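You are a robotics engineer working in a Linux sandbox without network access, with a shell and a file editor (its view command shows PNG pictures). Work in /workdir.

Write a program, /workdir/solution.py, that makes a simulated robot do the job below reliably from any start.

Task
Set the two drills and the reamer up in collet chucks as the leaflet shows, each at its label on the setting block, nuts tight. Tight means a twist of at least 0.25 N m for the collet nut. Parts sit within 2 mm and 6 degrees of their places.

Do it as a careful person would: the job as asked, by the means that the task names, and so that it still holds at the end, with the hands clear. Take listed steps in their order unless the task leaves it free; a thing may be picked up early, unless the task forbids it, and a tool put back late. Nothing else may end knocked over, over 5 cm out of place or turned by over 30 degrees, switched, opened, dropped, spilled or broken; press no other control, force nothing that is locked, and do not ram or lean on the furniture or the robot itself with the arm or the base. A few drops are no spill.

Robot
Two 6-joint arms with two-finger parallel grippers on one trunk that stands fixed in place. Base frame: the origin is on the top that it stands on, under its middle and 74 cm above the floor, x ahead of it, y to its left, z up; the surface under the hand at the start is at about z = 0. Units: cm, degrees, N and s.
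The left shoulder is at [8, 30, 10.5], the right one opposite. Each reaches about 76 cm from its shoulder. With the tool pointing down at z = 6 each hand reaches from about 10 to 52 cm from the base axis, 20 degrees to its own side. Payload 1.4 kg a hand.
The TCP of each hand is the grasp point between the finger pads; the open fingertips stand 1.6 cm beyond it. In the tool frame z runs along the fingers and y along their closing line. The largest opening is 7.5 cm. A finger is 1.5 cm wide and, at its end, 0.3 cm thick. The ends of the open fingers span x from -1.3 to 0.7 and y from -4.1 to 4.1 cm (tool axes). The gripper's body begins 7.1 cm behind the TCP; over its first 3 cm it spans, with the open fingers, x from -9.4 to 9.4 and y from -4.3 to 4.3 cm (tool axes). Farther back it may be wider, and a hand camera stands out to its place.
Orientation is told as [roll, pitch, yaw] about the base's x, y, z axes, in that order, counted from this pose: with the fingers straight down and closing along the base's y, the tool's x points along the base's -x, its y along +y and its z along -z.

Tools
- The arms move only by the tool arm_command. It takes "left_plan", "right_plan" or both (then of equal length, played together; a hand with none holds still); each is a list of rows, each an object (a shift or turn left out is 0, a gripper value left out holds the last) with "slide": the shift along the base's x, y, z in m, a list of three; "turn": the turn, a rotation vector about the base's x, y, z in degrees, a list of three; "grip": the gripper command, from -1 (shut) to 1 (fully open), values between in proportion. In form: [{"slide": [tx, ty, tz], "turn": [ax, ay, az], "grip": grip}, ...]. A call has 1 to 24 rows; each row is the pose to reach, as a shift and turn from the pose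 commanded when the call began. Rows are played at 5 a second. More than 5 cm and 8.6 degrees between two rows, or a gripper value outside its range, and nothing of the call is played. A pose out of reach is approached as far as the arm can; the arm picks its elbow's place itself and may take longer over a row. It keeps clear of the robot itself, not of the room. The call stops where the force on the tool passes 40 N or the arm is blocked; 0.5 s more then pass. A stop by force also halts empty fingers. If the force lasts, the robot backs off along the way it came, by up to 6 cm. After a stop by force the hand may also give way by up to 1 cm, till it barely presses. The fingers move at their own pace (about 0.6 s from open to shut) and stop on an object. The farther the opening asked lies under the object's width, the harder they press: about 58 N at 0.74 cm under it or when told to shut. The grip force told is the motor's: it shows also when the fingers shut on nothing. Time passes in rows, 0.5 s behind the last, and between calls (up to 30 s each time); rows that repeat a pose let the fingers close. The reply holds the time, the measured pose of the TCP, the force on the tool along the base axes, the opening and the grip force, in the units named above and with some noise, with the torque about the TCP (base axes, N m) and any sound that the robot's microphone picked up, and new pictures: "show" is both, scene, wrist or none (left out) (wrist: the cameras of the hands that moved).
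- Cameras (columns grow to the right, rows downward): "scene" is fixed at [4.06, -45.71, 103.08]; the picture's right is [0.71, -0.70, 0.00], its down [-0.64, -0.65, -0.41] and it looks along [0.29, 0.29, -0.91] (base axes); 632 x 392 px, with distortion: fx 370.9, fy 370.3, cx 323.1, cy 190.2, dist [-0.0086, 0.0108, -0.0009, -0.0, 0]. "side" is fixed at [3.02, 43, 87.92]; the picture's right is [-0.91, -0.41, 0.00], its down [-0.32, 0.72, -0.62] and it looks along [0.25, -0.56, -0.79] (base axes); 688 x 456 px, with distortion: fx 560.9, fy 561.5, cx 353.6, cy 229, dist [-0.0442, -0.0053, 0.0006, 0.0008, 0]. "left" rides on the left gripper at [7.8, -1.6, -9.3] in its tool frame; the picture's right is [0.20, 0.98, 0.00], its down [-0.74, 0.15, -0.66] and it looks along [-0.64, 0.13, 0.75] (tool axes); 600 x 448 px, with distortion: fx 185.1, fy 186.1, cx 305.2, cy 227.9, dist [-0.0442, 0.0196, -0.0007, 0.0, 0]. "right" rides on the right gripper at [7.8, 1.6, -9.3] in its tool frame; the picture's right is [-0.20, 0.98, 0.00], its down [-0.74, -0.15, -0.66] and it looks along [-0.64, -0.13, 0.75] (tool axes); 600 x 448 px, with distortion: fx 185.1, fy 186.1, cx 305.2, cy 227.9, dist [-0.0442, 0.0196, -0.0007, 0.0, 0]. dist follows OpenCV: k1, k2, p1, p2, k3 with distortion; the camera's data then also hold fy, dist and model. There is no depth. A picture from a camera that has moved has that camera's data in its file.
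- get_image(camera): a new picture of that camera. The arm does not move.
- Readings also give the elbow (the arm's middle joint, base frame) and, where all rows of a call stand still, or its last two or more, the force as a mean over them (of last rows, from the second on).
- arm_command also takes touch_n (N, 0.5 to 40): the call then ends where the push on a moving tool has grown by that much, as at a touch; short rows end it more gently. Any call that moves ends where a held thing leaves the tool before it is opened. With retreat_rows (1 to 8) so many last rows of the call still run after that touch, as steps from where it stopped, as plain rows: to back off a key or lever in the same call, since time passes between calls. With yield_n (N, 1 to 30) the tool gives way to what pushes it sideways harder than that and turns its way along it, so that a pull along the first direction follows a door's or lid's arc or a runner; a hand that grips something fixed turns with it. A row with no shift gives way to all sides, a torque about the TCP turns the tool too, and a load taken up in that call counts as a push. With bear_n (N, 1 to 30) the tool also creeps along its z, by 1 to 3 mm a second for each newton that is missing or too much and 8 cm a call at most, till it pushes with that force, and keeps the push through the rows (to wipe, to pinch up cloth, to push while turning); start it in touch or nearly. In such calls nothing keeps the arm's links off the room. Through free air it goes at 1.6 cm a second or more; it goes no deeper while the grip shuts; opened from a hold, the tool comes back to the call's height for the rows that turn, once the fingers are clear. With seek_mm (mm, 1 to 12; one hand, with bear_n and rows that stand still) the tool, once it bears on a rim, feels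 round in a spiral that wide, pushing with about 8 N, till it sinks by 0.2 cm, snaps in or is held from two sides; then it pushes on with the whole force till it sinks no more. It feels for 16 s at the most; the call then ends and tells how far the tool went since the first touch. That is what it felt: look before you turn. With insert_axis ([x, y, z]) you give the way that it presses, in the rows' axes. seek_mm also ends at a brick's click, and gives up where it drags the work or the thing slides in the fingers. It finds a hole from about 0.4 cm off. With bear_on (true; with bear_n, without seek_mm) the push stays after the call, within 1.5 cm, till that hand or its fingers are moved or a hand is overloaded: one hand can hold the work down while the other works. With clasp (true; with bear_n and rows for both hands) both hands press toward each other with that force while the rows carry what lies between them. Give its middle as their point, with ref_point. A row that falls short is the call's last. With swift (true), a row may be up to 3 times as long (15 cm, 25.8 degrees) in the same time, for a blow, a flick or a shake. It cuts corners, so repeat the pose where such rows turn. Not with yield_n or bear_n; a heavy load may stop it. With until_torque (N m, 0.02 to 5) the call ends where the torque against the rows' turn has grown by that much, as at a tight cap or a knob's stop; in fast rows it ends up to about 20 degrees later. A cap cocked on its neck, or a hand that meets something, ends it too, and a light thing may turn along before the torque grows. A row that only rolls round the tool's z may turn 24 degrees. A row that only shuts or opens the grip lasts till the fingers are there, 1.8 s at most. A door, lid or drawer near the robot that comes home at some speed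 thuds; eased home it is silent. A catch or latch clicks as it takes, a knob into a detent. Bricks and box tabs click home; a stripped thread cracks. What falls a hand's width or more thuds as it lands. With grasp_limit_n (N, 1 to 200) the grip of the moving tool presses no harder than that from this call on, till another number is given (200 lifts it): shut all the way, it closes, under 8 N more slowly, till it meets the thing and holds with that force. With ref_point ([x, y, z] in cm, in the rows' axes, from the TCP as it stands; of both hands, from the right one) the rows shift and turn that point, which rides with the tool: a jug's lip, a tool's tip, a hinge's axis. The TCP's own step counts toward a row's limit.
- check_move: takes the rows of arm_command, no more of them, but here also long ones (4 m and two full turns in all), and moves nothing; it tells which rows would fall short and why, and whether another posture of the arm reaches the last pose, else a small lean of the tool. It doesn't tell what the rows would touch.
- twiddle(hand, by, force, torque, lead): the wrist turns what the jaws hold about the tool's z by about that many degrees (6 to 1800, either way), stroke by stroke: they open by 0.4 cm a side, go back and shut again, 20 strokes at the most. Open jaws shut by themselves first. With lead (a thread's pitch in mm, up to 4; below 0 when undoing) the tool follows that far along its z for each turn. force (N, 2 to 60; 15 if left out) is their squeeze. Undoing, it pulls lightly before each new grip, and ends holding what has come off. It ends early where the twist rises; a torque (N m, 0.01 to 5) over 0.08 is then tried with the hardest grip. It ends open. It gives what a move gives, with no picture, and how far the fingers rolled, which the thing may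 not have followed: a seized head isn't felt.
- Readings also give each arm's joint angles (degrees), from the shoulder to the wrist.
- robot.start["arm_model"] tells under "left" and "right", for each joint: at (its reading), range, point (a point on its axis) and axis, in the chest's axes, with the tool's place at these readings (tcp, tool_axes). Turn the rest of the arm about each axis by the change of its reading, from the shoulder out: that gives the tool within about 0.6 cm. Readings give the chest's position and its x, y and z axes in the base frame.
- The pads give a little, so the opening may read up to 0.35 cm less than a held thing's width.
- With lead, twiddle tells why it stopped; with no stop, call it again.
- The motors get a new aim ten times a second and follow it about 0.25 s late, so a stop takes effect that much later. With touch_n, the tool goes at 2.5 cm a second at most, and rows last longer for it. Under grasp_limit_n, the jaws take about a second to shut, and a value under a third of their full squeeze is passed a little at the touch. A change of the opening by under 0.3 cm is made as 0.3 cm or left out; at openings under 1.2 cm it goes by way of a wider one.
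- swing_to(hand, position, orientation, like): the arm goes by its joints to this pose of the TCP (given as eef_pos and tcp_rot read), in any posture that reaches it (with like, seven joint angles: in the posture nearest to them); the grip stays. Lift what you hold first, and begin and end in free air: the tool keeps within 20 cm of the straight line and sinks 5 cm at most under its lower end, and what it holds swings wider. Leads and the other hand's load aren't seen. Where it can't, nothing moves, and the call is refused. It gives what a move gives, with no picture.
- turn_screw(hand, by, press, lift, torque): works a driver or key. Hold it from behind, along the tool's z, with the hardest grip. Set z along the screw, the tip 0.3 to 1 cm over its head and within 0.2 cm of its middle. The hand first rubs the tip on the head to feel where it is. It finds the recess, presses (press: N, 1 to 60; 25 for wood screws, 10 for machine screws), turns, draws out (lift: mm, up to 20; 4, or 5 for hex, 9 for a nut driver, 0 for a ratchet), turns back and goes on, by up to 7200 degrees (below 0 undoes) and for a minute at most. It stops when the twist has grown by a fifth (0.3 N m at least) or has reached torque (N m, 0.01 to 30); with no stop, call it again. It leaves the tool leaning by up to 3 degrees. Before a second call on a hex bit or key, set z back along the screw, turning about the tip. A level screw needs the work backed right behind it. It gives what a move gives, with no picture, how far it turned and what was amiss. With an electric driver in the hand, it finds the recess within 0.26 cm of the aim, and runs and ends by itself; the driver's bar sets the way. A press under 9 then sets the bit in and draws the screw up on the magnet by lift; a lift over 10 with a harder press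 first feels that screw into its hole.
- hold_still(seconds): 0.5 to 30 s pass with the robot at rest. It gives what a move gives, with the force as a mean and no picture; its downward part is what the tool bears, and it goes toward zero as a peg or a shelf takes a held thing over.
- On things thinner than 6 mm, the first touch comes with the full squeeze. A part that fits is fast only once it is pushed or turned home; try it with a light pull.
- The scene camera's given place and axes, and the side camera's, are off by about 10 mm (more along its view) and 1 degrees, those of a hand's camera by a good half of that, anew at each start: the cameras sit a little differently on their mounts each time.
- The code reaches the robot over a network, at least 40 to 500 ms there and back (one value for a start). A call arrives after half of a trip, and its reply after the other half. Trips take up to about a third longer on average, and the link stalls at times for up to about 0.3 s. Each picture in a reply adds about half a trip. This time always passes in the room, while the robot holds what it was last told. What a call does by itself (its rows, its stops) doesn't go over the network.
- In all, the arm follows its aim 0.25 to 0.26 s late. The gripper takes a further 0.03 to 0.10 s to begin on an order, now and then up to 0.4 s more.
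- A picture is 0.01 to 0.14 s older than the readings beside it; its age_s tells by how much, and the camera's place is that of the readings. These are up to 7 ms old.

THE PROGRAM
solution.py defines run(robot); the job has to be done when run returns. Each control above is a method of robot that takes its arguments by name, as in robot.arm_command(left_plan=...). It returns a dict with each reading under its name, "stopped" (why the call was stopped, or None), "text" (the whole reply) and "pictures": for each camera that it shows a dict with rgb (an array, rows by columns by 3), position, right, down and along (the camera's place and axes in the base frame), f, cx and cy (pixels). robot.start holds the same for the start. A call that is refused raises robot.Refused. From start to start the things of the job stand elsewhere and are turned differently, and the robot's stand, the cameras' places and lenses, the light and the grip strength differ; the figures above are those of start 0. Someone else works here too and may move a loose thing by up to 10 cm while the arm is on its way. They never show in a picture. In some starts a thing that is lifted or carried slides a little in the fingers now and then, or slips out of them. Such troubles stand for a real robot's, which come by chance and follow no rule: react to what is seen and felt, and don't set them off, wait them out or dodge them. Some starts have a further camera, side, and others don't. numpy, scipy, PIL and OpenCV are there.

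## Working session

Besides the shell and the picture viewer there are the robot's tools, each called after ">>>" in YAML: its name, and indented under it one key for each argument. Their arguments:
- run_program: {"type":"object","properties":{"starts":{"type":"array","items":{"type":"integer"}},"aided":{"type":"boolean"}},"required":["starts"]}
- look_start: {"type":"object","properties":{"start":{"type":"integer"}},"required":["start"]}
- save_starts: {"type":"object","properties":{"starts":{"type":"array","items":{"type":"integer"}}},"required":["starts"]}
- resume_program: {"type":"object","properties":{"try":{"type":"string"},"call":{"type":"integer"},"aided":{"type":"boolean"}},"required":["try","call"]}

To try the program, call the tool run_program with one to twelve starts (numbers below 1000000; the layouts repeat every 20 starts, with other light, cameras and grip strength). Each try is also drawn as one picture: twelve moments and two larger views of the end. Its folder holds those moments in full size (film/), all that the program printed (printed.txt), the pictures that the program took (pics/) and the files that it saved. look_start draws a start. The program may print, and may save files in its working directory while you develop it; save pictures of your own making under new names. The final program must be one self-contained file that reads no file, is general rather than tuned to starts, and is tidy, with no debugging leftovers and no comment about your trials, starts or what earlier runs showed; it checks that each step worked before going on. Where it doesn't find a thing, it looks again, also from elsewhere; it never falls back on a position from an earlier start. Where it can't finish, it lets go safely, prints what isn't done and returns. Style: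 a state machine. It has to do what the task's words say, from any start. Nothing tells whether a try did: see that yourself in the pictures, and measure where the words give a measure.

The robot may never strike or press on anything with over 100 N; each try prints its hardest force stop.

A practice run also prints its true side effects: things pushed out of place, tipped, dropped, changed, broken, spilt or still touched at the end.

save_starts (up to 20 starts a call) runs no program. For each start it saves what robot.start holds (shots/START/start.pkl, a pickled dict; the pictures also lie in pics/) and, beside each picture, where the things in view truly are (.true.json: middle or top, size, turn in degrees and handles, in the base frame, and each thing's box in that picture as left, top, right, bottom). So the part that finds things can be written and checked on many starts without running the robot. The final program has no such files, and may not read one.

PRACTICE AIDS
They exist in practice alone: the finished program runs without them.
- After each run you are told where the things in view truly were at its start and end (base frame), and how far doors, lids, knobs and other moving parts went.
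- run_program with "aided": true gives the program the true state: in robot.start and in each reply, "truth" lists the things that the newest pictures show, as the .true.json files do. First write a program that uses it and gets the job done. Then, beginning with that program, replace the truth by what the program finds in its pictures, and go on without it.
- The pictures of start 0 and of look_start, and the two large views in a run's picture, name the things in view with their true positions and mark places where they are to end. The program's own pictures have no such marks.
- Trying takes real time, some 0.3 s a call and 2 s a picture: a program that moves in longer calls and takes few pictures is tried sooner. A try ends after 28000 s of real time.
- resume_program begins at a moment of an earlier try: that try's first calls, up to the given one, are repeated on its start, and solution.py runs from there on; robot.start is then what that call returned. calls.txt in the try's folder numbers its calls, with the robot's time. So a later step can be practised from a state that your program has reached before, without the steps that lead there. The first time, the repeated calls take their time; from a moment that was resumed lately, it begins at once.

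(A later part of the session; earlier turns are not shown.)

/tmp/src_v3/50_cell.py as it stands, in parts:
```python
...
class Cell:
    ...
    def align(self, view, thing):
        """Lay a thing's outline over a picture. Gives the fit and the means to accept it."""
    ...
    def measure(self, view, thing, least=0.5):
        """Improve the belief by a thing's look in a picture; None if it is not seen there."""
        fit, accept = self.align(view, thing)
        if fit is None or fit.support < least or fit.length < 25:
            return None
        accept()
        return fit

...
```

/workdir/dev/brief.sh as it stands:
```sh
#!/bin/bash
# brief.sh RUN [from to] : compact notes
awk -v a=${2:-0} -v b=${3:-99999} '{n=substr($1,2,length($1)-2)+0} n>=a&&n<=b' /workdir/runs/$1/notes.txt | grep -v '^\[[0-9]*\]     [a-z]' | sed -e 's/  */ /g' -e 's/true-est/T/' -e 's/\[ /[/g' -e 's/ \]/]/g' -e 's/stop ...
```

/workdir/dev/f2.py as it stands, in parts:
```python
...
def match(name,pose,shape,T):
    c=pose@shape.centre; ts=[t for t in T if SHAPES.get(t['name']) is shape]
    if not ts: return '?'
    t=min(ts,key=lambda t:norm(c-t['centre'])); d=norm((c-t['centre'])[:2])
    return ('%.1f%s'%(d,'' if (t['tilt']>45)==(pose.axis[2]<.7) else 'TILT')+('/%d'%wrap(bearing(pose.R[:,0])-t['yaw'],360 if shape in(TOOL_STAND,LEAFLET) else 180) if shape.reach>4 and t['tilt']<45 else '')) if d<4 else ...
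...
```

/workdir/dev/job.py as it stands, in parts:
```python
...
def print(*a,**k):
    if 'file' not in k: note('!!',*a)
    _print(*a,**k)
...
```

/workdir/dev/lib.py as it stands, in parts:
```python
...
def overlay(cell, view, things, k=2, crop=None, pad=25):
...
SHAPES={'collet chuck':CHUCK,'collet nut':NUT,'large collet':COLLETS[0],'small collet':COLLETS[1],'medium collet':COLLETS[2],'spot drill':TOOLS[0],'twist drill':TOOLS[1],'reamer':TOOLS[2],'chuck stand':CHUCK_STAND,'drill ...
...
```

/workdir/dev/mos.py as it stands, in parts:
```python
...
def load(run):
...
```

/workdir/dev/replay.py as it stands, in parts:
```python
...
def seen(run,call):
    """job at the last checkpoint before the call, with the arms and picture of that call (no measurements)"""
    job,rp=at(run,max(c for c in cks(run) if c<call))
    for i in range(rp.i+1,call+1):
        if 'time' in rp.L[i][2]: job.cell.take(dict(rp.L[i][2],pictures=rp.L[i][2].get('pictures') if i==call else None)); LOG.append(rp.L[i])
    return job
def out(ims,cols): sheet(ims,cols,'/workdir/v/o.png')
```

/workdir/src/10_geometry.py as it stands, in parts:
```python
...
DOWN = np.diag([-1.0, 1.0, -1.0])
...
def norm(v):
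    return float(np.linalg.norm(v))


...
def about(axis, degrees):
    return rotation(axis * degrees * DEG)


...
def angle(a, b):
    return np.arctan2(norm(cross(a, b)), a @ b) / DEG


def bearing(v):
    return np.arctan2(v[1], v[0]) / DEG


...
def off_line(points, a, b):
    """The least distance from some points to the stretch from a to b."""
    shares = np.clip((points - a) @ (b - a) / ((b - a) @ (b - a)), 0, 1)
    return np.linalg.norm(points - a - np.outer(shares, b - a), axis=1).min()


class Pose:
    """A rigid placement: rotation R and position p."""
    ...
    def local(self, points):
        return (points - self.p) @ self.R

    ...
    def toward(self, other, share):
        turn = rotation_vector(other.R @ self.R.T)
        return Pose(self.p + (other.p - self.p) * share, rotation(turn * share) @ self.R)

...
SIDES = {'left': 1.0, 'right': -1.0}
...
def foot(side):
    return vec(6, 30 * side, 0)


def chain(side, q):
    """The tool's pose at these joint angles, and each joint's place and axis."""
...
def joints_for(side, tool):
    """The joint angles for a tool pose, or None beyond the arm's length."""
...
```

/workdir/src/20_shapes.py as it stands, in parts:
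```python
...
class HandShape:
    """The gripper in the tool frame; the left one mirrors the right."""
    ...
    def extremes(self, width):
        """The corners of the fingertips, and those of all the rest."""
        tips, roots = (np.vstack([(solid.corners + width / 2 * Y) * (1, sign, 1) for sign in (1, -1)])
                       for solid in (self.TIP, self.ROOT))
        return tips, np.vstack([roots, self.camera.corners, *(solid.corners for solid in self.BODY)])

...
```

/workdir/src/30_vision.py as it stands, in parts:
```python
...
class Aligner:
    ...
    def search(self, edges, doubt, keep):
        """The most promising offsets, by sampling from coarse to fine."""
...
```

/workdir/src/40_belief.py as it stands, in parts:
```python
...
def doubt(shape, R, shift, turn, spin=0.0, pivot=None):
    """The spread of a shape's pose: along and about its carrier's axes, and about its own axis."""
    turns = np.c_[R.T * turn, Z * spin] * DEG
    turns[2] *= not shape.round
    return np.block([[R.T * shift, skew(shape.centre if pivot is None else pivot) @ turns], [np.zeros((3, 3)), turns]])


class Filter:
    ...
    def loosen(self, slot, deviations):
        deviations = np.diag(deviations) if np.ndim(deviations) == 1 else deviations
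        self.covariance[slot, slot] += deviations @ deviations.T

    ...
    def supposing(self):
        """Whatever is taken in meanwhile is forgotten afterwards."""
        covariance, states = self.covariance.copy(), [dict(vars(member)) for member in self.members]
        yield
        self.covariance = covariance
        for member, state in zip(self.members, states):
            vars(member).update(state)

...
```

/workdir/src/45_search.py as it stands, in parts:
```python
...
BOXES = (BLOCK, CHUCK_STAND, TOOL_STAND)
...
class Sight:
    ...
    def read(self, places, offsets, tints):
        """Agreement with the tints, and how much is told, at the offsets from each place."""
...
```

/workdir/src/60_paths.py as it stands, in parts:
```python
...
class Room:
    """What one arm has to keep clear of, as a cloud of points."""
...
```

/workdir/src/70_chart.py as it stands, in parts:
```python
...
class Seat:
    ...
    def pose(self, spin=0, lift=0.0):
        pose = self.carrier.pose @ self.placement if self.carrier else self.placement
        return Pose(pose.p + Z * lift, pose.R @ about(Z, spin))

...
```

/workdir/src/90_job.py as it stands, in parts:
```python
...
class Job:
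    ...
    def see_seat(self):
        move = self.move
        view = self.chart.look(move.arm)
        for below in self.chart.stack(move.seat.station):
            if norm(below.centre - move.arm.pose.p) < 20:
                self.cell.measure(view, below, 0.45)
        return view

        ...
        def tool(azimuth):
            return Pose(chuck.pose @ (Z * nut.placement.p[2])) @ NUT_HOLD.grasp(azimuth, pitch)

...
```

```bash
cd /workdir && cat > dev/loads.py <<'EOF'
import sys,re,glob
# per transfer: tracks after lift / carry, and misfit after lowering
for run in sorted(glob.glob('/workdir/runs/%s*'%sys.argv[1])):
    st=None; row=''
    for l in open(run+'/notes.txt'):
        m=re.match(r'\[(\d+)\] == (\w+)',l)
        if m:
            if m[2]=='CARRY' and st=='GRASP': row='%s [%s] %s'%(run[-3:],m[1],last)
            if m[2]=='INSERT': row+=' | '+last
            if st=='INSERT' and re.search(sys.argv[2],row): print(re.sub(' +',' ',row+' | '+load+' '+m[2][:3]))
            if st=='INSERT': row=row[:3]+' again'
            st=m[2]; load=''
        m=re.search(r'track (.*?) \[.*tilt (\S+) true-est (\[.*\]) yaw \S+ tilt (\S+) sup (\S+) len \d+ off (\S+)',l)
        if m: last='%s %s/%s %s s%s o%s'%(m[1][:9] if st=='GRASP' else '',m[2],m[4],m[3],m[5][1:],m[6])
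        m=re.search(r'load (\[.*?\]) (True|False)',l)
        if m: load+=m[2][0]
        if '!seek' in l: load+='s'
EOF
python3 dev/loads.py 019 'reamer|drill|twist|spot'
```

```text
101 [105] reamer 1.3/1 [-0.28 0.33 0.12] s.83 o1.6 | 0.4/1 [-0.16 0.3 0.16] s.80 o1.2 | T REL
101 [116] twist dri 0.0/0 [-0.34 0.29 0.07] s.90 o1.1 | 0.3/0 [-0.22 0.27 0.11] s.94 o0.2 | T REL
101 [127] spot dril 0.3/0 [-0.32 0.27 -0.04] s.81 o1.8 | 0.1/0 [-0.18 0.35 -0.02] s.85 o1.5 | FFTs REL
102 [228] reamer 2.8/1 [ 0.46 -0.04 0.2 ] s.72 o1.6 | 0.7/2 [ 0.49 -0.13 0.27] s.66 o0.5 | FT REL
102 [241] twist dri 1.2/1 [ 0.23 -0.09 0.06] s.89 o1.6 | 0.1/0 [ 0.2 -0.12 0.12] s.92 o0.3 | T REL
102 [254] spot dril 1.3/1 [ 0.13 -0.2 0.09] s.82 o2.0 | 0.8/1 [ 0.09 -0.22 0.18] s.85 o1.7 | T REL
104 [88] reamer 1.1/0 [ 0.21 -0.04 0.2 ] s.80 o1.6 | 9.3/1 [ 0.07 -0.14 0.43] s.71 o2.5 | FFFsFFFFFs REC
104 [118] twist dri 0.8/0 [0.25 0. 0. ] s.91 o1.1 | 0.3/1 [ 0.19 -0.14 -0. ] s.94 o0.8 | T REL
104 [129] spot dril 1.7/0 [ 0.42 -0.2 0.08] s.82 o0.6 | 0.2/2 [ 0.44 -0.08 -0.02] s.74 o0.8 | T REL
105 [234] reamer 2.1/2 [-0.9 0.29 0.14] s.69 o1.9 | 0.4/1 [-0.85 0.12 0.13] s.69 o2.0 | T REL
105 [245] twist dri 0.3/1 [-0.79 0.2 0.15] s.93 o1.3 | 0.8/0 [-0.77 0.11 0.13] s.95 o0.2 | T REL
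105 [256] spot dril 1.4/0 [-0.69 0.02 -0.04] s.75 o2.1 | 1.0/1 [-0.44 0.17 -0. ] s.85 o1.0 | T REL
106 [95] reamer 0.3/0 [-0.09 0.23 0.22] s.76 o1.6 | 0.5/1 [-0.09 0.15 0.22] s.69 o0.4 | T REL
106 [106] twist dri 0.2/0 [0.02 0.17 0.06] s.92 o0.7 | 0.5/0 [-0.01 0.02 0.1 ] s.92 o0.5 | T REL
106 [118] spot dril 2.1/0 [0.02 0.03 0.08] s.75 o1.9 | 0.6/1 [0.24 0.01 0.05] s.89 o0.6 | T REL
108 [191] reamer 0.3/0 [-0.12 -0.88 0.12] s.77 o0.7 | 0.6/0 [ 0.17 -0.69 0.14] s.56 o0.8 | T REL
108 [202] twist dri 0.3/0 [-0.12 -0.88 -0. ] s.86 o0.9 | 0.4/0 [ 0.25 -0.83 0.1 ] s.92 o0.7 | T REL
108 [214] spot dril 2.7/0 [-0.13 -1.01 0.21] s.79 o2.2 | 0.6/2 [ 0.53 -0.65 0.1 ] s.73 o0.6 | T REL
```

```bash
cd /workdir && cat > dev/x.py <<'EOF'
exec(open('/workdir/dev/replay.py').read())
job=seen('019_start104',89); m=job.move; cell=job.cell
v=job.see_seat(); ims=[overlay(cell,v,[m.part],420,m.part)]
f=cell.align(v,m.part)[0]; print(f.support,f.offset,f.length)
for pitch in (1,2,3,6):
  with cell.kalman.supposing():
    p=m.part; cell.kalman.loosen(p.slot,doubt(p.shape,p.placement.R,(.3,.03,.5),(.5,pitch,.5),3,Z*p.hold.height))
    f=cell.measure(v,p,.1); print(pitch,f.support,f.offset,angle(p.pose.axis,Z))
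    if pitch in(2,6): ims.append(overlay(cell,v,[m.part],420,m.part))
out(ims,3)
EOF
python3 dev/x.py; sed -n 30,45p dev/lib.py
```

```text
0.5965811296770022 [ 0.39 -0.06  0.1  -1.14  0.31  0.  ] 95.30275172289511
1 0.6508871825505855 [-0.32  0.37  0.39 -0.17  1.45 -0.  ] 0.5227693296613488
2 0.6720198011127041 [-0.3   0.43  0.3   0.43  1.34 -0.  ] 1.5562655319793024
3 0.6937142641129265 [-1.74  1.04 -0.52  0.87  2.49 -0.  ] 7.610738068695274
6 0.7081974724129129 [-1.05  0.97 -0.43  0.89  1.75 -0.  ] 9.275334536046708
        k=k/n
    im = cv2.resize(im, None, fx=k, fy=k, interpolation=cv2.INTER_CUBIC)
    for u in pts:
        for x, y in u: cv2.circle(im, (int(((x-x0+.5)*k-.5)*8), int(((y-y0+.5)*k-.5)*8)), 9, (0,255,0), -1, cv2.LINE_AA, 3)
    return im
def label(im,s):
    cv2.putText(im,s,(3,14),0,0.45,(0,0,0),3); cv2.putText(im,s,(3,14),0,0.45,(0,255,255),1); return im
SHAPES={'collet chuck':CHUCK,'collet nut':NUT,'large collet':COLLETS[0],'small collet':COLLETS[1],'medium collet':COLLETS[2],'spot drill':TOOLS[0],'twist drill':TOOLS[1],'reamer':TOOLS[2],'chuck stand':CHUCK_STAND,'drill stand':TOOL_STAND,'leaflet':LEAFLET}
def truth_of(log):
    T={}
    for n,k,o in log:
        for t in o.get('truth',[]): T[(t['name'],tuple(t['centre']))]=t
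    return list(T.values())
def true_pose(t):
    s=SHAPES[t['name']]
    return Pose(np.array(t['centre'])-Z*(s.height/2 if s is not NUT else 1.3), about(Z,t['yaw']))
```

View /workdir/v/o.png

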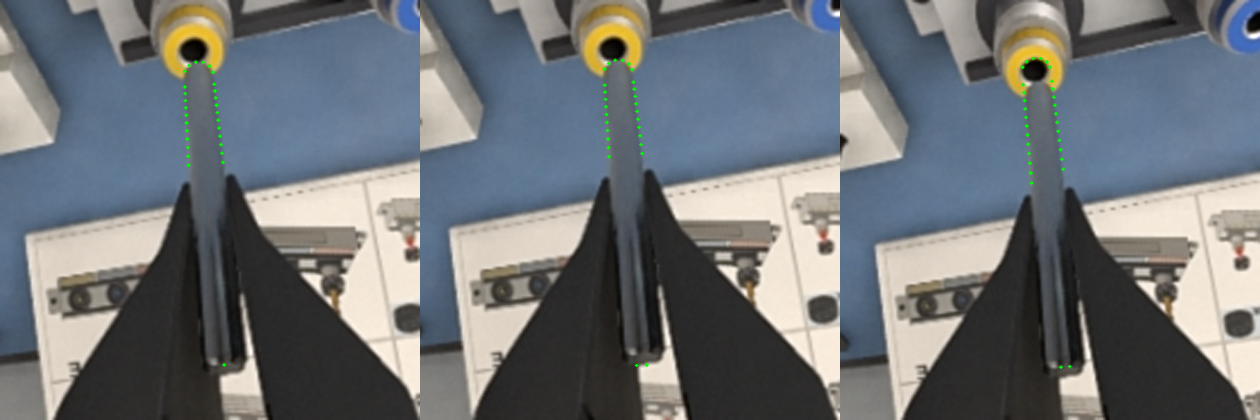

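```bash
cd /workdir && cat > dev/slides.py <<'EOF'
exec(open('/workdir/dev/lib.py').read())
import glob
# true part centre in the read tool frame over each hold; print jumps
n=0
for run in sorted(sum((glob.glob('/workdir/runs/%s*'%a) for a in sys.argv[1:]),[])):
    try: L=pickle.load(open(run+'/log.pkl','rb'))
    except Exception: continue
    prev={}
    for i,(name,k,o) in enumerate(L):
        for side in SIDES:
            if side+'_eef_pos' not in o: continue
            r,p,y=o[side+'_tcp_rot']; T=Pose(o[side+'_eef_pos'],about(Z,y)@about(Y,p)@about(X,r)@DOWN)
            if o[side+'_grip_force']<20 or o[side+'_width']<0.4: prev.pop(side,None); continue
            if side not in (o.get('pictures') or {}): continue
            ts=[t for t in o.get('truth',[]) if t['name'] in SHAPES and SHAPES[t['name']] not in BOXES]
            w=o[side+'_width']; nm='chuck' if 2.9<w<3.5 or w>4.15 else 'nut' if w>3.7 else 'collet' if w>2 else 'drill|reamer'
            ts=[t for t in ts if any(t['name'].endswith(x) for x in nm.split('|'))]
            if not ts: continue
            t=min(ts,key=lambda t:norm(t['centre']-T.p)); c=T.local(np.array(t['centre']))
            if side in prev:
                n+=1; d=c-prev[side][0]
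                if norm(d)>0.55 and norm(c)<6: print(run[-12:],i,t['name'],d,'tilt',prev[side][1],t['tilt'],'moved %.0f'%norm(T.p-prev[side][2]))
            prev[side]=(c,t['tilt'],T.p)
print(n)
EOF
python3 dev/slides.py 017 018 019 | head -50
```

```text
s/017_start0 45 collet chuck [1.33 0.82 0.63] tilt 2 1 moved 48
s/017_start0 57 collet chuck [ 1.05 -0.5   0.23] tilt 93 89 moved 39
s/017_start1 60 collet chuck [ 0.06 -0.75 -0.16] tilt 1 1 moved 30
s/017_start1 74 collet chuck [ 0.22 -0.79  0.43] tilt 2 2 moved 37
s/017_start1 89 collet chuck [ 0.34 -1.    0.3 ] tilt 1 2 moved 42
s/017_start1 113 small collet [-0.15  0.79 -0.3 ] tilt 0 0 moved 40
s/017_start1 124 large collet [-0.17  0.87  0.31] tilt 1 1 moved 36
s/017_start1 150 spot drill [-0.48  0.64  0.02] tilt 0 3 moved 42
/017_start13 63 collet chuck [ 1.63 -0.74 -0.59] tilt 86 3 moved 25
/017_start13 71 collet chuck [0.34 0.08 0.92] tilt 1 3 moved 2
/017_start17 40 collet chuck [ 0.13 -0.73  0.3 ] tilt 2 1 moved 34
/017_start17 52 collet chuck [-0.07 -0.56  0.22] tilt 2 1 moved 34
s/017_start5 100 collet chuck [-0.7  -0.34 -0.31] tilt 90 90 moved 21
s/017_start5 125 collet chuck [-0.76 -0.29 -0.55] tilt 88 4 moved 15
s/017_start5 126 collet chuck [0.75 0.27 0.4 ] tilt 4 85 moved 16
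s/017_start5 138 collet chuck [ 0.27  0.43 -0.67] tilt 71 16 moved 16
s/017_start5 258 large collet [-0.31  0.81  0.05] tilt 1 1 moved 32
s/018_start9 20 collet chuck [ 0.06 -0.61 -0.09] tilt 1 0 moved 22
s/018_start9 53 small collet [-0.07  1.27 -0.27] tilt 1 0 moved 25
s/018_start9 87 twist drill [-0.3   0.8  -0.02] tilt 0 0 moved 25
s/018_start9 121 collet nut [ 0.9  -0.54 -0.77] tilt 1 1 moved 44
019_start101 17 collet chuck [ 0.03 -0.61 -0.24] tilt 1 1 moved 31
019_start101 29 collet chuck [-0.02 -0.91  0.72] tilt 2 2 moved 50
019_start101 42 collet chuck [ 0.43 -0.77  0.19] tilt 2 1 moved 30
019_start101 68 small collet [-0.17  0.82 -0.36] tilt 2 1 moved 40
019_start101 79 large collet [-0.26  0.66 -0.  ] tilt 0 0 moved 36
019_start101 128 spot drill [-0.27  0.49  0.  ] tilt 0 0 moved 42
019_start101 141 collet nut [ 0.24 -0.69 -0.5 ] tilt 1 0 moved 37
019_start101 229 collet nut [ 0.14 -0.2  -0.62] tilt 0 1 moved 36
019_start104 42 collet chuck [-0.31  0.52  0.29] tilt 2 2 moved 38
019_start104 66 small collet [-0.02 -0.9  -0.4 ] tilt 1 0 moved 44
019_start104 78 large collet [ 0.   -0.75 -0.29] tilt 1 0 moved 44
019_start104 119 twist drill [ 0.37 -0.36 -0.19] tilt 0 1 moved 25
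019_start104 130 spot drill [ 0.32 -0.54 -0.19] tilt 0 2 moved 45
019_start104 141 collet nut [-0.69  0.16 -0.15] tilt 0 0 moved 35
019_start104 186 collet nut [-0.85 -0.09 -0.29] tilt 1 1 moved 41
019_start104 228 collet nut [-0.39  0.39 -0.35] tilt 1 1 moved 31
019_start105 20 collet chuck [-0.81 -0.99 -0.31] tilt 89 3 moved 37
019_start105 60 collet chuck [-0.35 -1.02  0.62] tilt 2 2 moved 41
019_start105 108 collet chuck [ 0.07  0.57 -0.11] tilt 87 2 moved 15
019_start105 137 collet chuck [-0.3  -0.35  0.52] tilt 1 1 moved 0
019_start105 202 medium collet [ 0.2   0.49 -0.42] tilt 1 0 moved 13
019_start105 213 small collet [ 0.4   0.75 -0.43] tilt 1 0 moved 36
019_start105 224 large collet [-0.22  0.69  0.04] tilt 1 1 moved 32
019_start105 257 spot drill [ 0.01  0.83 -0.07] tilt 0 1 moved 40
019_start105 268 collet nut [ 0.57 -0.68 -0.38] tilt 1 1 moved 36
019_start105 315 collet nut [ 0.47 -0.37 -0.48] tilt 0 0 moved 37
019_start105 360 collet nut [ 0.12 -0.14 -0.59] tilt 1 1 moved 39
019_start106 172 collet nut [-0.19  0.43 -0.59] tilt 1 1 moved 52
019_start108 102 collet chuck [-0.    0.63 -0.09] tilt 1 0 moved 22
```

```bash
cd /workdir && python3 - <<'EOF'
import pickle
L=pickle.load(open('runs/019_start104/log.pkl','rb'))
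print([t for t in L[89][2]['truth'] if t['name']=='reamer'])
EOF
sed -i "s/c=T.local(np.array(t\['centre'\]))/c=np.array(t.get('box',{}).get(side,[0]*4) if isinstance(t.get('box'),dict) else t.get('box',[0]*4),float)/; s/if norm(d)>0.55 and norm(c)<6/if np.abs(d).max()>2 and norm(t['centre']-T.p)<6/" dev/slides.py; python3 dev/slides.py 017 018 019 | head -40
```

```text
[{'name': 'reamer', 'centre': [30.6, -26.3, 18.0], 'size': [1.0, 1.0, 10.5], 'yaw': -75.0, 'tilt': 1, 'foot_top_z': [12.7, 23.2]}]
629
```

```bash
cd /workdir && python3 dev/loads.py 019 'chuck|collet|nut|medium|large|small' | awk '{print}' | grep -v '| T REL' ; python3 dev/loads.py 019 'chuck|collet|nut|medium|large|small' | grep -c 'T REL'; python3 dev/loads.py 019 '.' | grep -E '\| ([3-9]|[1-9][0-9])\.[0-9]/|\| [0-9.]+/([3-9]|[1-9][0-9]) |o([3-9])\.'
```

```text
105 [18] chuck 88.8/89 [-1.12 0.14 0.11] s.69 o1.4 | 3.1/3 [-1. 0.03 0.19] s.87 o1.7 | FT REL
105 [59] chuck 4.2/2 [-0.73 -0.16 -0.26] s.66 o1.9 | 1.4/2 [-0.81 0.08 -0.02] s.59 o1.3 | FT REL
105 [95] chuck 91.8/91 [-0.57 0.12 -0.02] s.51 o2.0 | 95.1/95 [-0.38 -0.04 0.13] s.55 o1.6 | REL
105 [106] chuck 84.7/87 [-0.5 0.02 0.22] s.53 o2.4 | 1.4/2 [-0.7 0.09 -0.05] s.55 o1.5 | REC
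54
104 [88] reamer 1.1/0 [ 0.21 -0.04 0.2 ] s.80 o1.6 | 9.3/1 [ 0.07 -0.14 0.43] s.71 o2.5 | FFFsFFFFFs REC
104 again | 2.6/5 [ 0.02 -0.26 -0.03] s.71 o0.9 | T REL
105 [18] chuck 88.8/89 [-1.12 0.14 0.11] s.69 o1.4 | 3.1/3 [-1. 0.03 0.19] s.87 o1.7 | FT REL
105 [95] chuck 91.8/91 [-0.57 0.12 -0.02] s.51 o2.0 | 95.1/95 [-0.38 -0.04 0.13] s.55 o1.6 | REL
106 [35] chuck 1.8/1 [-0.07 0.03 0. ] s.60 o1.6 | 3.4/1 [-0.34 -0.02 0.16] s.65 o2.1 | T REL
```

```bash
cd /workdir && W=140 dev/brief.sh 019_start105 56 68 | grep -v resembl; W=140 dev/brief.sh 019_start105 106 111 | grep -v resembl;  W=140 dev/brief.sh 019_start105 141 157 | grep -v resembl | head -32
```

```text
[56] track chuck [51.89 11.39 4.49] yaw 170.5 tilt 2.7 T [-0.69 -0.09 0.01] yaw 167.0 tilt 0 sup 0.56 len 425 off 1.7
[57] play p [51.84 11.33 8.04] w 5.29 F [0. -0.09 0.39] T [-0.02 0.02 0.05]
[58] grip p [51.81 11.3 8.] w 3.15 F [-0.1 -0.64 1.74] T [-0.04 0.05 -0.02]
[59] track chuck [51.33 11.46 6.46] yaw 169.6 tilt 4.2 T [-0.73 -0.16 -0.26] yaw 167.0 tilt 2 sup 0.66 len 384 off 1.9
[59] == CARRY t=202
[60] track chuck [26.41 -22.18 10.02] yaw 89.7 tilt 1.4 T [-0.81 0.08 -0.02] yaw 87.0 tilt 2 sup 0.59 len 386 off 1.3
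[60] == INSERT t=206
[62] load [0.09 4.4 0.04] F [0.09 0.28 -4.9] w 3.15
[63] stopped: row 13 (left hand): the force on the tool changed by as much as was asked; the 
[63] play p [26.48 -23.06 9.04] w 3.15 F [1. 0.8 -4.4] T [-0.1 -0.01 0.04]
[63] load [0.39 0.4 1.19] False F [1. 0.8 -4.4] w 3.15
[64] stopped: row 2 (left hand): the force on the tool changed by as much as was asked; the c
[64] play p [26.6 -23.08 8.72] w 3.15 F [-0.3 -0.5 0.6] T [-0.09 0.03 0.01]
[64] load [0.39 0.05 0.92] True F [-0.3 -0.5 0.6] w 3.15
[64] == RELEASE t=215
[65] grip p [26.57 -23.1 8.72] w 5.25 F [-0.12 0.34 0.3] T [0. -0.04 -0.01]
[66] track chuck [26.79 -23.16 5.26] yaw -113.6 tilt 3.3 T [-0.79 0.16 0.04] yaw 88.0 tilt 0 sup 0.67 len 312 off 1.5
[66] !! release: the chuck does not sit in its place
[66] == RECOVER t=219
[106] track chuck [38.1 -14.32 3.58] yaw 129.7 tilt 84.7 T [-0.5 0.02 0.22] yaw -167.0 tilt 87 sup 0.53 len 291 off 2.4
[106] == CARRY t=339
[108] track chuck [26.4 -14.79 10.15] yaw 10.1 tilt 1.4 T [-0.7 0.09 -0.05] yaw 14.0 tilt 2 sup 0.55 len 297 off 1.5
[108] == INSERT t=346
[108] !! insert: the right arm cannot reach along its way
[108] == RECOVER t=346
[108] == CARRY t=346
[109] track chuck [26.58 -14.56 10.75] yaw 15.1 tilt 0.7 T [-0.68 0.06 -0.05] yaw 18.0 tilt 1 sup 0.54 len 291 off 1.1
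[109] == INSERT t=348
[110] track chuck [26.52 -14.58 10.19] yaw 15.3 tilt 0.4 T [-0.72 0.08 -0.09] yaw 18.0 tilt 1 sup 0.54 len 291 off 1.0
[111] track chuck [26.52 -14.64 9.65] yaw 15.1 tilt 0.4 T [-0.72 0.14 -0.05] yaw 18.0 tilt 1 sup 0.53 len 291 off 0.5
[141] grip p [26.43 -14.71 9.22] w 5.31 F [0.26 0.14 0.15] T [0.01 -0.03 0.02]
[142] track chuck [26.56 -14.54 5.3] yaw 88.3 tilt 0.2 T [-0.56 0.04 0.] yaw 91.0 tilt 0 sup 0.67 len 386 off 1.2
[142] == CHOOSE t=440
[142] plan right medium collet [17.45 -33.2 1.75] yaw 0.0 tilt 0.0 T [-1.45 0.7 0.05] yaw -35.0 tilt 0 -> 2 pitch 15 tilt 15
[142] == APPROACH t=440
[144] track medium collet [16.69 -32.62 1.75] yaw -0.0 tilt 0.0 T [-0.69 0.12 0.05] yaw -35.0 tilt 0 sup 0.55 len 288 off 2.0
[144] == GRASP t=448
[145] track medium collet [16.7 -32.62 1.74] yaw -0.0 tilt 0.0 T [-0.7 0.12 0.06] yaw -35.0 tilt 0 sup 0.55 len 288 off 0.9
[146] play p [16.76 -31.96 8.5] w 4.51 F [0.3 0.3 0.1] T [0. 0. 0.]
[147] play p [16.75 -31.96 8.5] w 4.51 F [0.6 -0.6 0.7] T [-0.02 -0.01 -0.01]
[148] play p [16.75 -31.96 8.5] w 4.51 F [-0.1 0. 0.2] T [0.02 0.01 0.]
[148] !! grasp: the hand does not get to the medium collet
[148] == RECOVER t=452
[149] grip p [16.74 -31.97 8.5] w 5.71 F [0.34 0.18 0.18] T [0.02 0.01 0.]
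[150] == CHOOSE t=455
[150] plan right medium collet [16.7 -32.62 1.74] yaw -0.0 tilt 0.0 T [-0.7 0.12 0.06] yaw -35.0 tilt 0 -> 2 pitch 8 tilt 8
[150] == APPROACH t=455
[152] track medium collet [16.69 -32.58 1.78] yaw -0.0 tilt 0.1 T [-0.69 0.08 0.02] yaw -35.0 tilt 0 sup 0.44 len 278 off 1.7
[152] == GRASP t=463
[153] track medium collet [16.68 -32.57 1.78] yaw -0.0 tilt 0.1 T [-0.68 0.07 0.02] yaw -35.0 tilt 0 sup 0.49 len 279 off 0.8
[154] play p [16.63 -33.48 8.96] w 4.51 F [1.2 -0.1 0.7] T [-0.01 -0.01 0.03]
[155] play p [16.61 -33.48 8.96] w 4.51 F [-0.8 -0.3 0.3] T [0.02 0.04 -0.02]
[156] play p [16.61 -33.48 8.95] w 4.51 F [-0.8 -0.7 1.3] T [0. 0. 0.02]
[156] !! grasp: the hand does not get to the medium collet
[156] == RECOVER t=468
[157] grip p [16.95 -33.48 8.97] w 5.71 F [0.86 0.09 0.48] T [0.05 0.07 -0.06]
```

```bash
cd /workdir && cat > dev/x.py <<'EOF'
exec(open('/workdir/dev/replay.py').read())
L=load('019_start105')
print(L[146][2]['text'][-420:])
job=seen('019_start105',145); arm=job.cell.right; R=Room(arm,alone=True)
for i in (144,145,146,153,154,161,162,168,169,175,176,183,190,191,197,198,199,200):
    o=L[i][2]
    if 'right_eef_pos' not in o: continue
    arm.read(o); tool,places,_=chain(-1,arm.linkage.q)
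    c=tool@np.vstack(arm.hand.shape.extremes(arm.width)); cam=tool@arm.camera.placement.p
    print(i,arm.linkage.q.round(),tool.p,'cam',cam,'foot %.1f upper %.1f'%(off_line(c,places[0],places[0]+8*Z),off_line(c,*places[1:3])),[l[:70] for l in o['text'].split('\n') if 'short' in l or 'itself' in l])
EOF
python3 dev/x.py; grep 'plan right medium\|plan left medium' runs/019_start105/notes.txt | cut -c1-8,115-200
```

```text
p_force: 0.2
right_joint angles: [-9.8, -40.5, 0.0, 139.0, 74.0, 101.1, 48.9]
right_elbow: [-8.91, -27.38, 30.61]
right hand out of reach, approached as far as the arm can: row 1 (row 1: the arm would meet the robot's body; short by 0.4 cm and 0.0 degrees)
right joints allow a turn about the tool's z of: [0.0, -40.0]
chest position: [-0.02, -0.01, 10.51]
chest axes: [[1.0, 0.0, 0.0], [0.0, 1.0, 0.0], [0.0, 0.0, 1.0]]
144 [-10. -40. 137.  75. 101.  49.] [ 16.27 -31.66   9.  ] cam [ 13.14 -22.29  16.22] foot 7.8 upper 5.3 []
145 [-10. -40. 139.  74. 101.  49.] [ 16.19 -31.69   8.44] cam [ 13.07 -22.31  15.65] foot 7.7 upper 4.9 ['right hand out of reach, approached as far as the arm can: row 1 (row ']
146 [-10. -41. 139.  74. 101.  49.] [ 16.14 -31.7    8.34] cam [ 13.02 -22.32  15.55] foot 7.7 upper 4.8 ['right hand out of reach, approached as far as the arm can: row 1 (row ']
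153 [ -7. -37. 136.  84.  81. -98.] [ 16.21 -33.08   9.21] cam [ 14.75 -42.2   17.24] foot 7.9 upper 5.4 ['right hand out of reach, approached as far as the arm can: row 1 (row ']
154 [ -7. -37. 137.  83.  81. -98.] [ 16.15 -33.1    8.81] cam [ 14.69 -42.21  16.84] foot 7.7 upper 5.3 ['right hand out of reach, approached as far as the arm can: row 2 (row ']
161 [-19. -37. 136.  83.  97.  86.] [ 16.3  -31.17   9.17] cam [ 20.72 -23.21  17.34] foot 7.8 upper 5.6 ['right hand out of reach, approached as far as the arm can: row 1 (row ']
162 [-19. -37. 137.  82.  97.  86.] [ 16.29 -31.2    8.73] cam [ 20.73 -23.25  16.9 ] foot 7.8 upper 5.6 ['right hand out of reach, approached as far as the arm can: row 2 (row ']
168 [-50. -18. 139.  74.  79.  39.] [ 16.17 -32.78   6.53] cam [ 18.17 -28.4   17.78] foot 7.7 upper 5.1 []
169 [-49. -17. 141.  71.  79.  39.] [ 16.12 -32.58   5.65] cam [ 18.13 -28.17  16.89] foot 7.3 upper 4.8 ['right hand out of reach, approached as far as the arm can: row 3 (row ']
175 [-21. -36. 136.  77.  93.  38.] [ 15.64 -31.66   9.17] cam [ 13.03 -23.48  17.89] foot 7.5 upper 5.2 ['right hand out of reach, approached as far as the arm can: row 2 (row ']
176 [-22. -35. 137.  75.  93.  38.] [ 15.71 -31.81   8.46] cam [ 13.1  -23.63  17.18] foot 7.5 upper 5.2 ['right hand out of reach, approached as far as the arm can: row 2 (row ']
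183 [-24. -36. 137.  82.  95.  96.] [ 16.72 -31.72   8.57] cam [ 22.97 -25.33  16.93] foot 7.8 upper 5.5 ['right hand out of reach, approached as far as the arm can: row 2 (row ']
190 [ -11.  -37.  136.   85.   80. -102.] [ 16.15 -33.3    9.29] cam [ 14.64 -42.67  17.02] foot 7.9 upper 5.4 ['right hand out of reach, approached as far as the arm can: row 1 (row ']
191 [ -10.  -37.  137.   84.   80. -102.] [ 16.1  -33.18   8.94] cam [ 14.61 -42.53  16.69] foot 7.7 upper 5.3 ['right hand out of reach, approached as far as the arm can: row 2 (row ']
197 [-62.   4. 127.  83.  73.  23.] [ 16.46 -35.78   8.66] cam [ 18.26 -35.34  20.76] foot 8.9 upper 7.7 []
198 [-59.   4. 134.  77.  72.  25.] [ 16.35 -33.7    6.34] cam [ 18.27 -33.45  18.42] foot 8.2 upper 6.6 []
199 [-57.   4. 139.  70.  70.  27.] [ 16.36 -32.34   4.25] cam [ 18.26 -32.07  16.33] foot 7.7 upper 6.0 []
200 [-57.   4. 139.  70.  70.  27.] [ 16.42 -32.34   4.28] cam [ 18.34 -32.1   16.36] foot 8.4 upper 6.4 []
[142]   ilt 0 -> 2 pitch 15 tilt 15
[150]   tilt 0 -> 2 pitch 8 tilt 8
[158]   tilt 0 -> 2 pitch 8 tilt 8
[166]   tilt 0 -> 2 pitch -15 tilt 15
[173]   ilt 0 -> 2 pitch 8 tilt 6
[180]   ilt 0 -> 2 pitch 8 tilt 7
[187]   tilt 0 -> 2 pitch 8 tilt 10
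[195]   tilt 0 -> 2 pitch -35 tilt 36
```

```bash
cd /workdir && cat dev/e11.py; head -c 1500 runs/016_start36/notes.txt; python3 - <<'EOF'
import pickle
L=pickle.load(open('/workdir/runs/016_start36/log.pkl','rb'))
print(len(L)); print(L[5][2])
EOF
```

```text
def main(r):
    cell=Cell(r); arm=cell.right; park(cell.left); travel(arm,facing_out(-1,0,26,14,0)); res=[]
    rng=np.random.default_rng(0)
    def ask(poses):
        base=arm.aim
        rows=[{'slide':((p.p-base.p)/100).tolist(),'turn':(rotation_vector(p.R@base.R.T)/DEG).tolist()} for p in poses]
        try: o=r.check_move(right_plan=rows)
        except r.Refused as e: return
        res.append(([(p.p,p.R) for p in poses],o['text']))
    for i in range(330):
        h=rng.uniform(-80,60) if i<220 else rng.uniform(70,135); z=rng.choice([2,4,8,12,17,22]); tilt=rng.uniform(-25,60); roll=rng.uniform(-100,100); lean=rng.uniform(-35,35)
        poses=[]
        for k in range(24):
            if i<220: p=facing_out(-1,h,32-k,z,tilt,roll); p=Pose(p.p,about(about(Z,h)@X,lean)@p.R)
            else:
                hh=40+k*4; p=facing_out(-1,hh,14+(h-70)*.35,z,min(tilt,30),roll*.6)
            if slack(joints_for(-1,p))>1: poses.append(p)
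            elif poses: break
        if poses: ask(poses)
    pickle.dump(res,open('res.pkl','wb'))
288
{'stopped': None, 'text': "right hand would fall short: row 17, 18 (row 17: the arm would meet the robot's body; short by 0.8 cm and 0.0 degrees; no clear posture reaches the last pose from here)", 'right hand would fall short': "row 17, 18 (row 17: the arm would meet the robot's body; short by 0.8 cm and 0.0 degrees; no clear posture reaches the last pose from here)", 'pictures': {}}
```

```bash
cd /workdir && cat > dev/own.py <<'EOF'
exec(open('/workdir/dev/lib.py').read())
import re
res=pickle.load(open('/workdir/runs/016_start36/res.pkl','rb')); H=HandShape(-1)
D=[]
for poses,text in res[:200]:
    poses=[Pose(*p) for p in poses]
    m=re.search(r"row (\d+): the arm would meet the robot's body; short by (\S+) cm",text)
    if m and int(m[1])>1:
        i=int(m[1])-1; p=poses[i].toward(poses[i-1],min(float(m[2]),1)); D.append((1,p,7.5))
    elif 'short' not in text: D.append((0,poses[-1],7.5))
L=load('019_start105')
for i in (146,154,162,169,176,183,191,199):
    o=L[i][2]; r,p,y=o['right_tcp_rot']; D.append((int(i!=199),Pose(o['right_eef_pos'],about(Z,y)@about(Y,p)@about(X,r)@DOWN),4.5))
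D=[(s,p,w,chain(-1,joints_for(-1,p))[1]) for s,p,w in D if abs(bearing(p.p-foot(-1)))<85]
print(len(D),sum(d[0] for d in D))
def parts(p,w,pl):
    tips,rest=H.extremes(w)
    return {'tips':p@tips,'root':p@rest[:22],'cam':p@H.camera.corners,'body':p@np.vstack([s.corners for s in H.BODY])}
if __name__=='__main__':
  for s,p,w,pl in D[:22]+D[-8:]:
    P=parts(p,w,pl)
    print(s,p.p-foot(-1),' '.join('%s %.1f/%.1f'%(k,off_line(c,pl[0],pl[0]+8*Z),off_line(c,*pl[1:3])) for k,c in P.items()),'q',joints_for(-1,p).round())
EOF
python3 dev/own.py
```

```text
206 129
1 [11.42 12.59  4.  ] tips 13.5/13.5 root 10.0/8.3 cam 6.3/4.8 body 10.0/7.4 q [ 58. -43. 153.  43.  92. -35.]
1 [ 8.2  10.09  4.  ] tips 8.8/9.0 root 9.7/8.9 cam 12.9/7.8 body 12.7/10.3 q [ 79.  16. 128.  75. 104. -31.]
1 [ 8.51 -6.66  8.  ] tips 6.5/5.3 root 7.7/5.3 cam 15.3/11.6 body 11.8/7.8 q [-60.  -7. 130.  82.  88.  51.]
1 [16.71  3.13  8.  ] tips 14.7/13.8 root 13.1/11.1 cam 7.0/3.3 body 13.3/10.8 q [-30. -21. 141.  58.  47.  -7.]
1 [ 9.72 15.15  8.  ] tips 14.9/13.4 root 12.2/9.7 cam 6.7/4.3 body 12.6/9.7 q [ 78. -40. 145.  49. 107. -23.]
0 [ 5.32 -9.63 17.  ] tips 13.1/10.2 root 13.2/10.2 cam 9.0/3.2 body 14.7/11.5 q [-20. -51. 126.  83. 122.  25.]
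0 [12.72 -2.7  17.  ] tips 13.1/10.7 root 12.0/9.0 cam 8.3/2.9 body 12.4/9.4 q [-74. -63. 134.  78.  42. -17.]
0 [ 9.84 -6.87 22.  ] tips 15.9/12.7 root 17.0/13.2 cam 17.3/10.0 body 20.1/14.4 q [-36. -41. 108.  87.  96.  28.]
1 [9.82 9.7  4.  ] tips 9.4/11.4 root 5.1/5.1 cam 9.4/7.0 body 6.2/4.1 q [-12. -29. 157.  55.  54.  31.]
1 [10.37  6.04  4.  ] tips 7.8/8.2 root 7.3/5.7 cam 9.3/6.2 body 9.0/7.0 q [ 70.  -2. 140.  67. 110. -30.]
1 [ 8.9  -5.76 12.  ] tips 7.4/5.0 root 7.4/5.0 cam 11.1/3.9 body 10.3/6.5 q [ 12. -32. 133.  82. 113. -16.]
1 [  4.75 -15.28   2.  ] tips 11.8/12.4 root 9.2/7.5 cam 13.9/12.0 body 10.9/8.7 q [-56. -21. 146.  54. 120.  74.]
0 [18.    0.39 22.  ] tips 18.5/15.0 root 17.6/12.7 cam 23.5/12.8 body 19.6/14.1 q [-44. -26. 115.  85.  47.  26.]
0 [ 7.88 -4.35  4.  ] tips 7.0/6.5 root 7.2/5.8 cam 7.3/4.4 body 9.0/6.4 q [-47.  -5. 138.  73.  68. -54.]
1 [13.95 -4.63  8.  ] tips 13.2/11.5 root 13.1/10.3 cam 5.9/3.0 body 12.9/10.3 q [-33. -34. 139.  60.  78.   3.]
0 [ 7.14 12.04 22.  ] tips 17.8/15.1 root 17.4/14.3 cam 11.2/5.7 body 17.6/14.4 q [ -0. -52. 122.  83.  37. -28.]
1 [19.38 -3.54  8.  ] tips 17.9/16.4 root 14.6/12.3 cam 6.0/4.1 body 13.6/10.9 q [-36. -45. 151.  38.  62.   7.]
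1 [14.79  5.26 12.  ] tips 12.3/11.8 root 7.0/5.7 cam 11.4/7.8 body 7.9/5.3 q [-49. -54. 153.  66.  36.  25.]
1 [9.81 6.91 4.  ] tips 8.0/7.6 root 7.2/4.9 cam 9.8/8.1 body 9.0/6.6 q [ 18. -16. 140.  71.  64. -82.]
1 [ 13.15 -12.15   8.  ] tips 16.5/15.1 root 15.7/13.3 cam 7.3/4.6 body 15.6/13.5 q [-73. -19. 136.  58.  54. -12.]
0 [  3.78 -13.48  17.  ] tips 12.1/9.5 root 12.1/8.4 cam 18.7/14.0 body 14.7/10.2 q [-127.  -40.  129.   86.   60.   47.]
0 [  2.97 -13.68  17.  ] tips 15.3/12.7 root 15.3/12.6 cam 8.5/3.5 body 15.5/12.4 q [-126.  -41.  128.   82.   43.  -35.]
1 [10.14 -1.7   8.34] tips 7.7/5.7 root 7.7/4.8 cam 10.0/7.6 body 8.6/5.4 q [-10. -41. 139.  74. 101.  49.]
1 [10.15 -3.1   8.81] tips 7.7/5.3 root 7.7/5.3 cam 14.3/11.2 body 10.5/7.6 q [ -7. -37. 137.  83.  81. -98.]
1 [10.29 -1.2   8.73] tips 7.8/5.6 root 7.9/5.6 cam 13.9/10.8 body 9.9/6.8 q [-19. -37. 137.  82.  97.  86.]
1 [10.12 -2.58  5.65] tips 7.6/7.0 root 7.3/4.8 cam 12.0/9.3 body 8.0/5.3 q [-49. -17. 141.  71.  79.  39.]
1 [ 9.71 -1.81  8.46] tips 7.5/5.4 root 7.5/5.2 cam 10.4/7.5 body 9.1/5.8 q [-22. -35. 137.  75.  93.  38.]
1 [10.72 -1.72  8.57] tips 7.8/5.5 root 7.8/5.5 cam 14.4/11.3 body 10.6/7.8 q [-24. -36. 137.  82.  95.  96.]
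1 [10.1  -3.18  8.94] tips 7.7/5.3 root 7.7/5.3 cam 14.4/11.3 body 10.6/7.7 q [ -10.  -37.  137.   84.   80. -102.]
0 [10.36 -2.34  4.25] tips 7.9/8.1 root 7.7/6.0 cam 11.9/8.7 body 8.4/6.3 q [-57.   4. 139.  70.  70.  27.]
```

```bash
cd /workdir && W=150 dev/brief.sh 019_start101 84 104 | grep -v '==' | head -32; W=150 dev/brief.sh 019_start108 146 180 | grep -v '==' | head -30
```

```text
[84] track large collet [31.08 -9.75 9.24] yaw 60.8 tilt 0.1 T [-0.08 0.25 -0.04] yaw 109.0 tilt 0 sup 0.71 len 230 off 0.7
[84] plan right reamer [44.95 -43.02 5.53] yaw 0.0 tilt 0.0 T [-0.45 0.22 0.17] yaw -71.0 tilt 0 -> 2 pitch 25 tilt 25
[85] track reamer [44.4 -42.93 5.52] yaw 0.0 tilt 1.2 T [0.1 0.13 0.18] yaw -71.0 tilt 0 sup 0.60 len 125 off 1.3
[85] resemblance reamer -0.2
[86] track reamer [44.46 -42.97 5.54] yaw 0.0 tilt 1.6 T [0.04 0.17 0.16] yaw -71.0 tilt 0 sup 0.62 len 140 off 1.3
[86] resemblance reamer -0.33
[86] !! grasp: the reamer is not where it was
[89] grip p [43.27 -42.38 9.27] w 4.19 F [0.62 -0.12 0.38] T [-0.02 0.01 -0.04]
[92] hints [array([45.2, 26.8, 1.]), array([49.4, 10. , 1.]), array([16.4, 31.6, 1.]), array([32.6 , -14.6 , 5.84]), array([42.2, 0.4, 1.])]
[93] peer [32.6 -14.6 5.84] from [20.13 -13.21 22.]
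[94] peer [32.6 -14.6 5.84] from [32.26 -22.55 24.15]
[94] examine [32.6 -14.6 5.84] 2 -0.48 reamer [30.5 -16.1 9.53] tilt 37
[96] peer [44.46 -42.97 4.36] from [35.89 -33.71 20.18]
[97] peer [44.46 -42.97 4.36] from [33.77 -49.74 20.29]
[97] examine [44.46 -42.97 4.36] 2 -0.05 reamer [44.46 -42.97 5.15] tilt 0
[98] peer [44.46 -42.97 5.15] from [25.8 -41.52 12.65]
[99] peer [44.46 -42.97 5.15] from [43.88 -30.46 21.03]
[99] examine [44.46 -42.97 5.15] 4 0.03 reamer [44.76 -42.97 5.15] tilt 0
[99] accept reamer [44.69 -43.19 5.53] yaw -0.0 tilt 0.2 T [-0.19 0.39 0.17] yaw -71.0 tilt 0 0.0
[99] plan right reamer [44.69 -43.19 5.53] yaw -0.0 tilt 0.2 T [-0.19 0.39 0.17] yaw -71.0 tilt 0 -> 2 pitch 15 tilt 15
[100] track reamer [44.06 -43.13 5.51] yaw -0.0 tilt 0.6 T [0.44 0.33 0.19] yaw -71.0 tilt 0 sup 0.66 len 104 off 0.9
[100] resemblance reamer 0.1
[101] track reamer [44.58 -43.18 5.49] yaw 0.0 tilt 1.1 T [-0.08 0.38 0.21] yaw -71.0 tilt 0 sup 0.64 len 130 off 0.9
[101] resemblance reamer -0.01
[102] play p [44.42 -43.24 7.45] w 3.04 F [-0.7 0.03 -0.27] T [-0.04 -0.02 0.]
[103] play p [44.62 -43.21 7.04] w 3.04 F [-1.44 0.7 -0.17] T [-0.03 -0.01 0.01]
[104] grip p [44.66 -43.16 7.06] w 0.86 F [-0.76 -0.06 0.24] T [-0.02 -0.04 0.02]
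[146] grip p [30.58 -25.95 11.86] w 4.54 F [-0.46 -0.01 -0.49] T [0.02 0.06 -0.02]
[147] track medium collet [30.83 -25.79 9.2] yaw 16.7 tilt 0.5 T [0.17 -0.71 0.] yaw -167.0 tilt 0 sup 0.64 len 217 off 0.7
[147] plan right large collet [30.8 -45.65 1.75] yaw 0.0 tilt 0.0 T [-0. -0.35 0.05] yaw -153.0 tilt 0 -> 0 pitch 15 tilt 15
[148] track large collet [30.8 -45.65 1.75] yaw 0.0 tilt 0.0 T [2.2 6.15 0.05] yaw -153.0 tilt 3 NOFIT
[148] !! approach: the large collet is not where it was
[151] grip p [29.45 -44.68 9.26] w 6.04 F [-0.7 0.38 -0.6] T [-0.01 0.01 0.04]
[154] hints [array([33.8, -39.2, 1.]), array([59. , 13.6, 1.]), array([39.8, 9.4, 1.]), array([26.6, -32. , 1.]), array([36.8, -6.2, 1.])]
[155] peer [33.05 -38.75 1.85] from [26.28 -34.98 24.58]
[156] peer [33.05 -38.75 1.85] from [18.38 -49.22 17.54]
[156] examine [33.05 -38.75 1.85] 2 0.45 large collet [33.05 -38.75 1.75] tilt 0
[156] accept large collet [33.09 -38.64 1.75] yaw 0.0 tilt 0.1 T [-0.09 -0.76 0.05] yaw -153.0 tilt 0 0.0
[157] peer [26.6 -32. 1.] from [18.95 -30.99 23.5]
[158] peer [26.6 -32. 1.] from [26.7 -39.83 23.51]
[158] examine [26.6 -32. 1.] 2 -0.14 small collet [30.2 -30.8 1.12] tilt 82
[160] peer [30.2 -30.8 1.12] from [34.99 -24.57 23.68]
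[162] peer [30.2 -30.8 1.12] from [12.91 -35.81 16.68]
[162] examine [30.2 -30.8 1.12] 4 -0.06 small collet [31.4 -30.5 1.12] tilt 82
[163] peer [40.4 -59.3 1.85] from [30.84 -50.06 21.74]
[164] peer [40.4 -59.3 1.85] from [23.13 -64.27 17.52]
[164] examine [40.4 -59.3 1.85] 2 0.44 small collet [40.4 -59.3 1.75] tilt 0
[164] accept small collet [40.36 -59.24 1.75] yaw 0.0 tilt 0.0 T [-0.46 -0.76 0.05] yaw -97.0 tilt 0 0.0
[164] plan right small collet [40.36 -59.24 1.75] yaw 0.0 tilt 0.0 T [-0.46 -0.76 0.05] yaw -97.0 tilt 0 -> 1 pitch 15 tilt 15
[165] track small collet [40.36 -59.22 1.75] yaw -0.0 tilt 0.0 T [-0.46 -0.78 0.05] yaw -97.0 tilt 0 sup 0.56 len 262 off 0.5
[165] resemblance small collet 0.76
[166] track small collet [40.34 -59.21 1.75] yaw 0.0 tilt 0.1 T [-0.44 -0.79 0.05] yaw -97.0 tilt 0 sup 0.63 len 278 off 0.7
[166] resemblance small collet 0.78
[167] play p [40.22 -58.99 3.77] w 4.54 F [0.1 0.27 -0.07] T [0.01 -0.02 0.01]
[168] grip p [40.21 -59.11 3.82] w 2.43 F [-0.02 0.27 0.93] T [0. 0. 0.04]
[169] track small collet [40.38 -59.23 3.9] yaw 0.1 tilt 0.4 T [-0.48 -0.77 -0.] yaw -97.0 tilt 0 sup 0.64 len 253 off 0.9
[170] track small collet [30.71 -17.14 13.24] yaw 75.4 tilt 0.3 T [0.19 -0.76 -0.04] yaw -22.0 tilt 0 sup 0.73 len 256 off 0.8
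```

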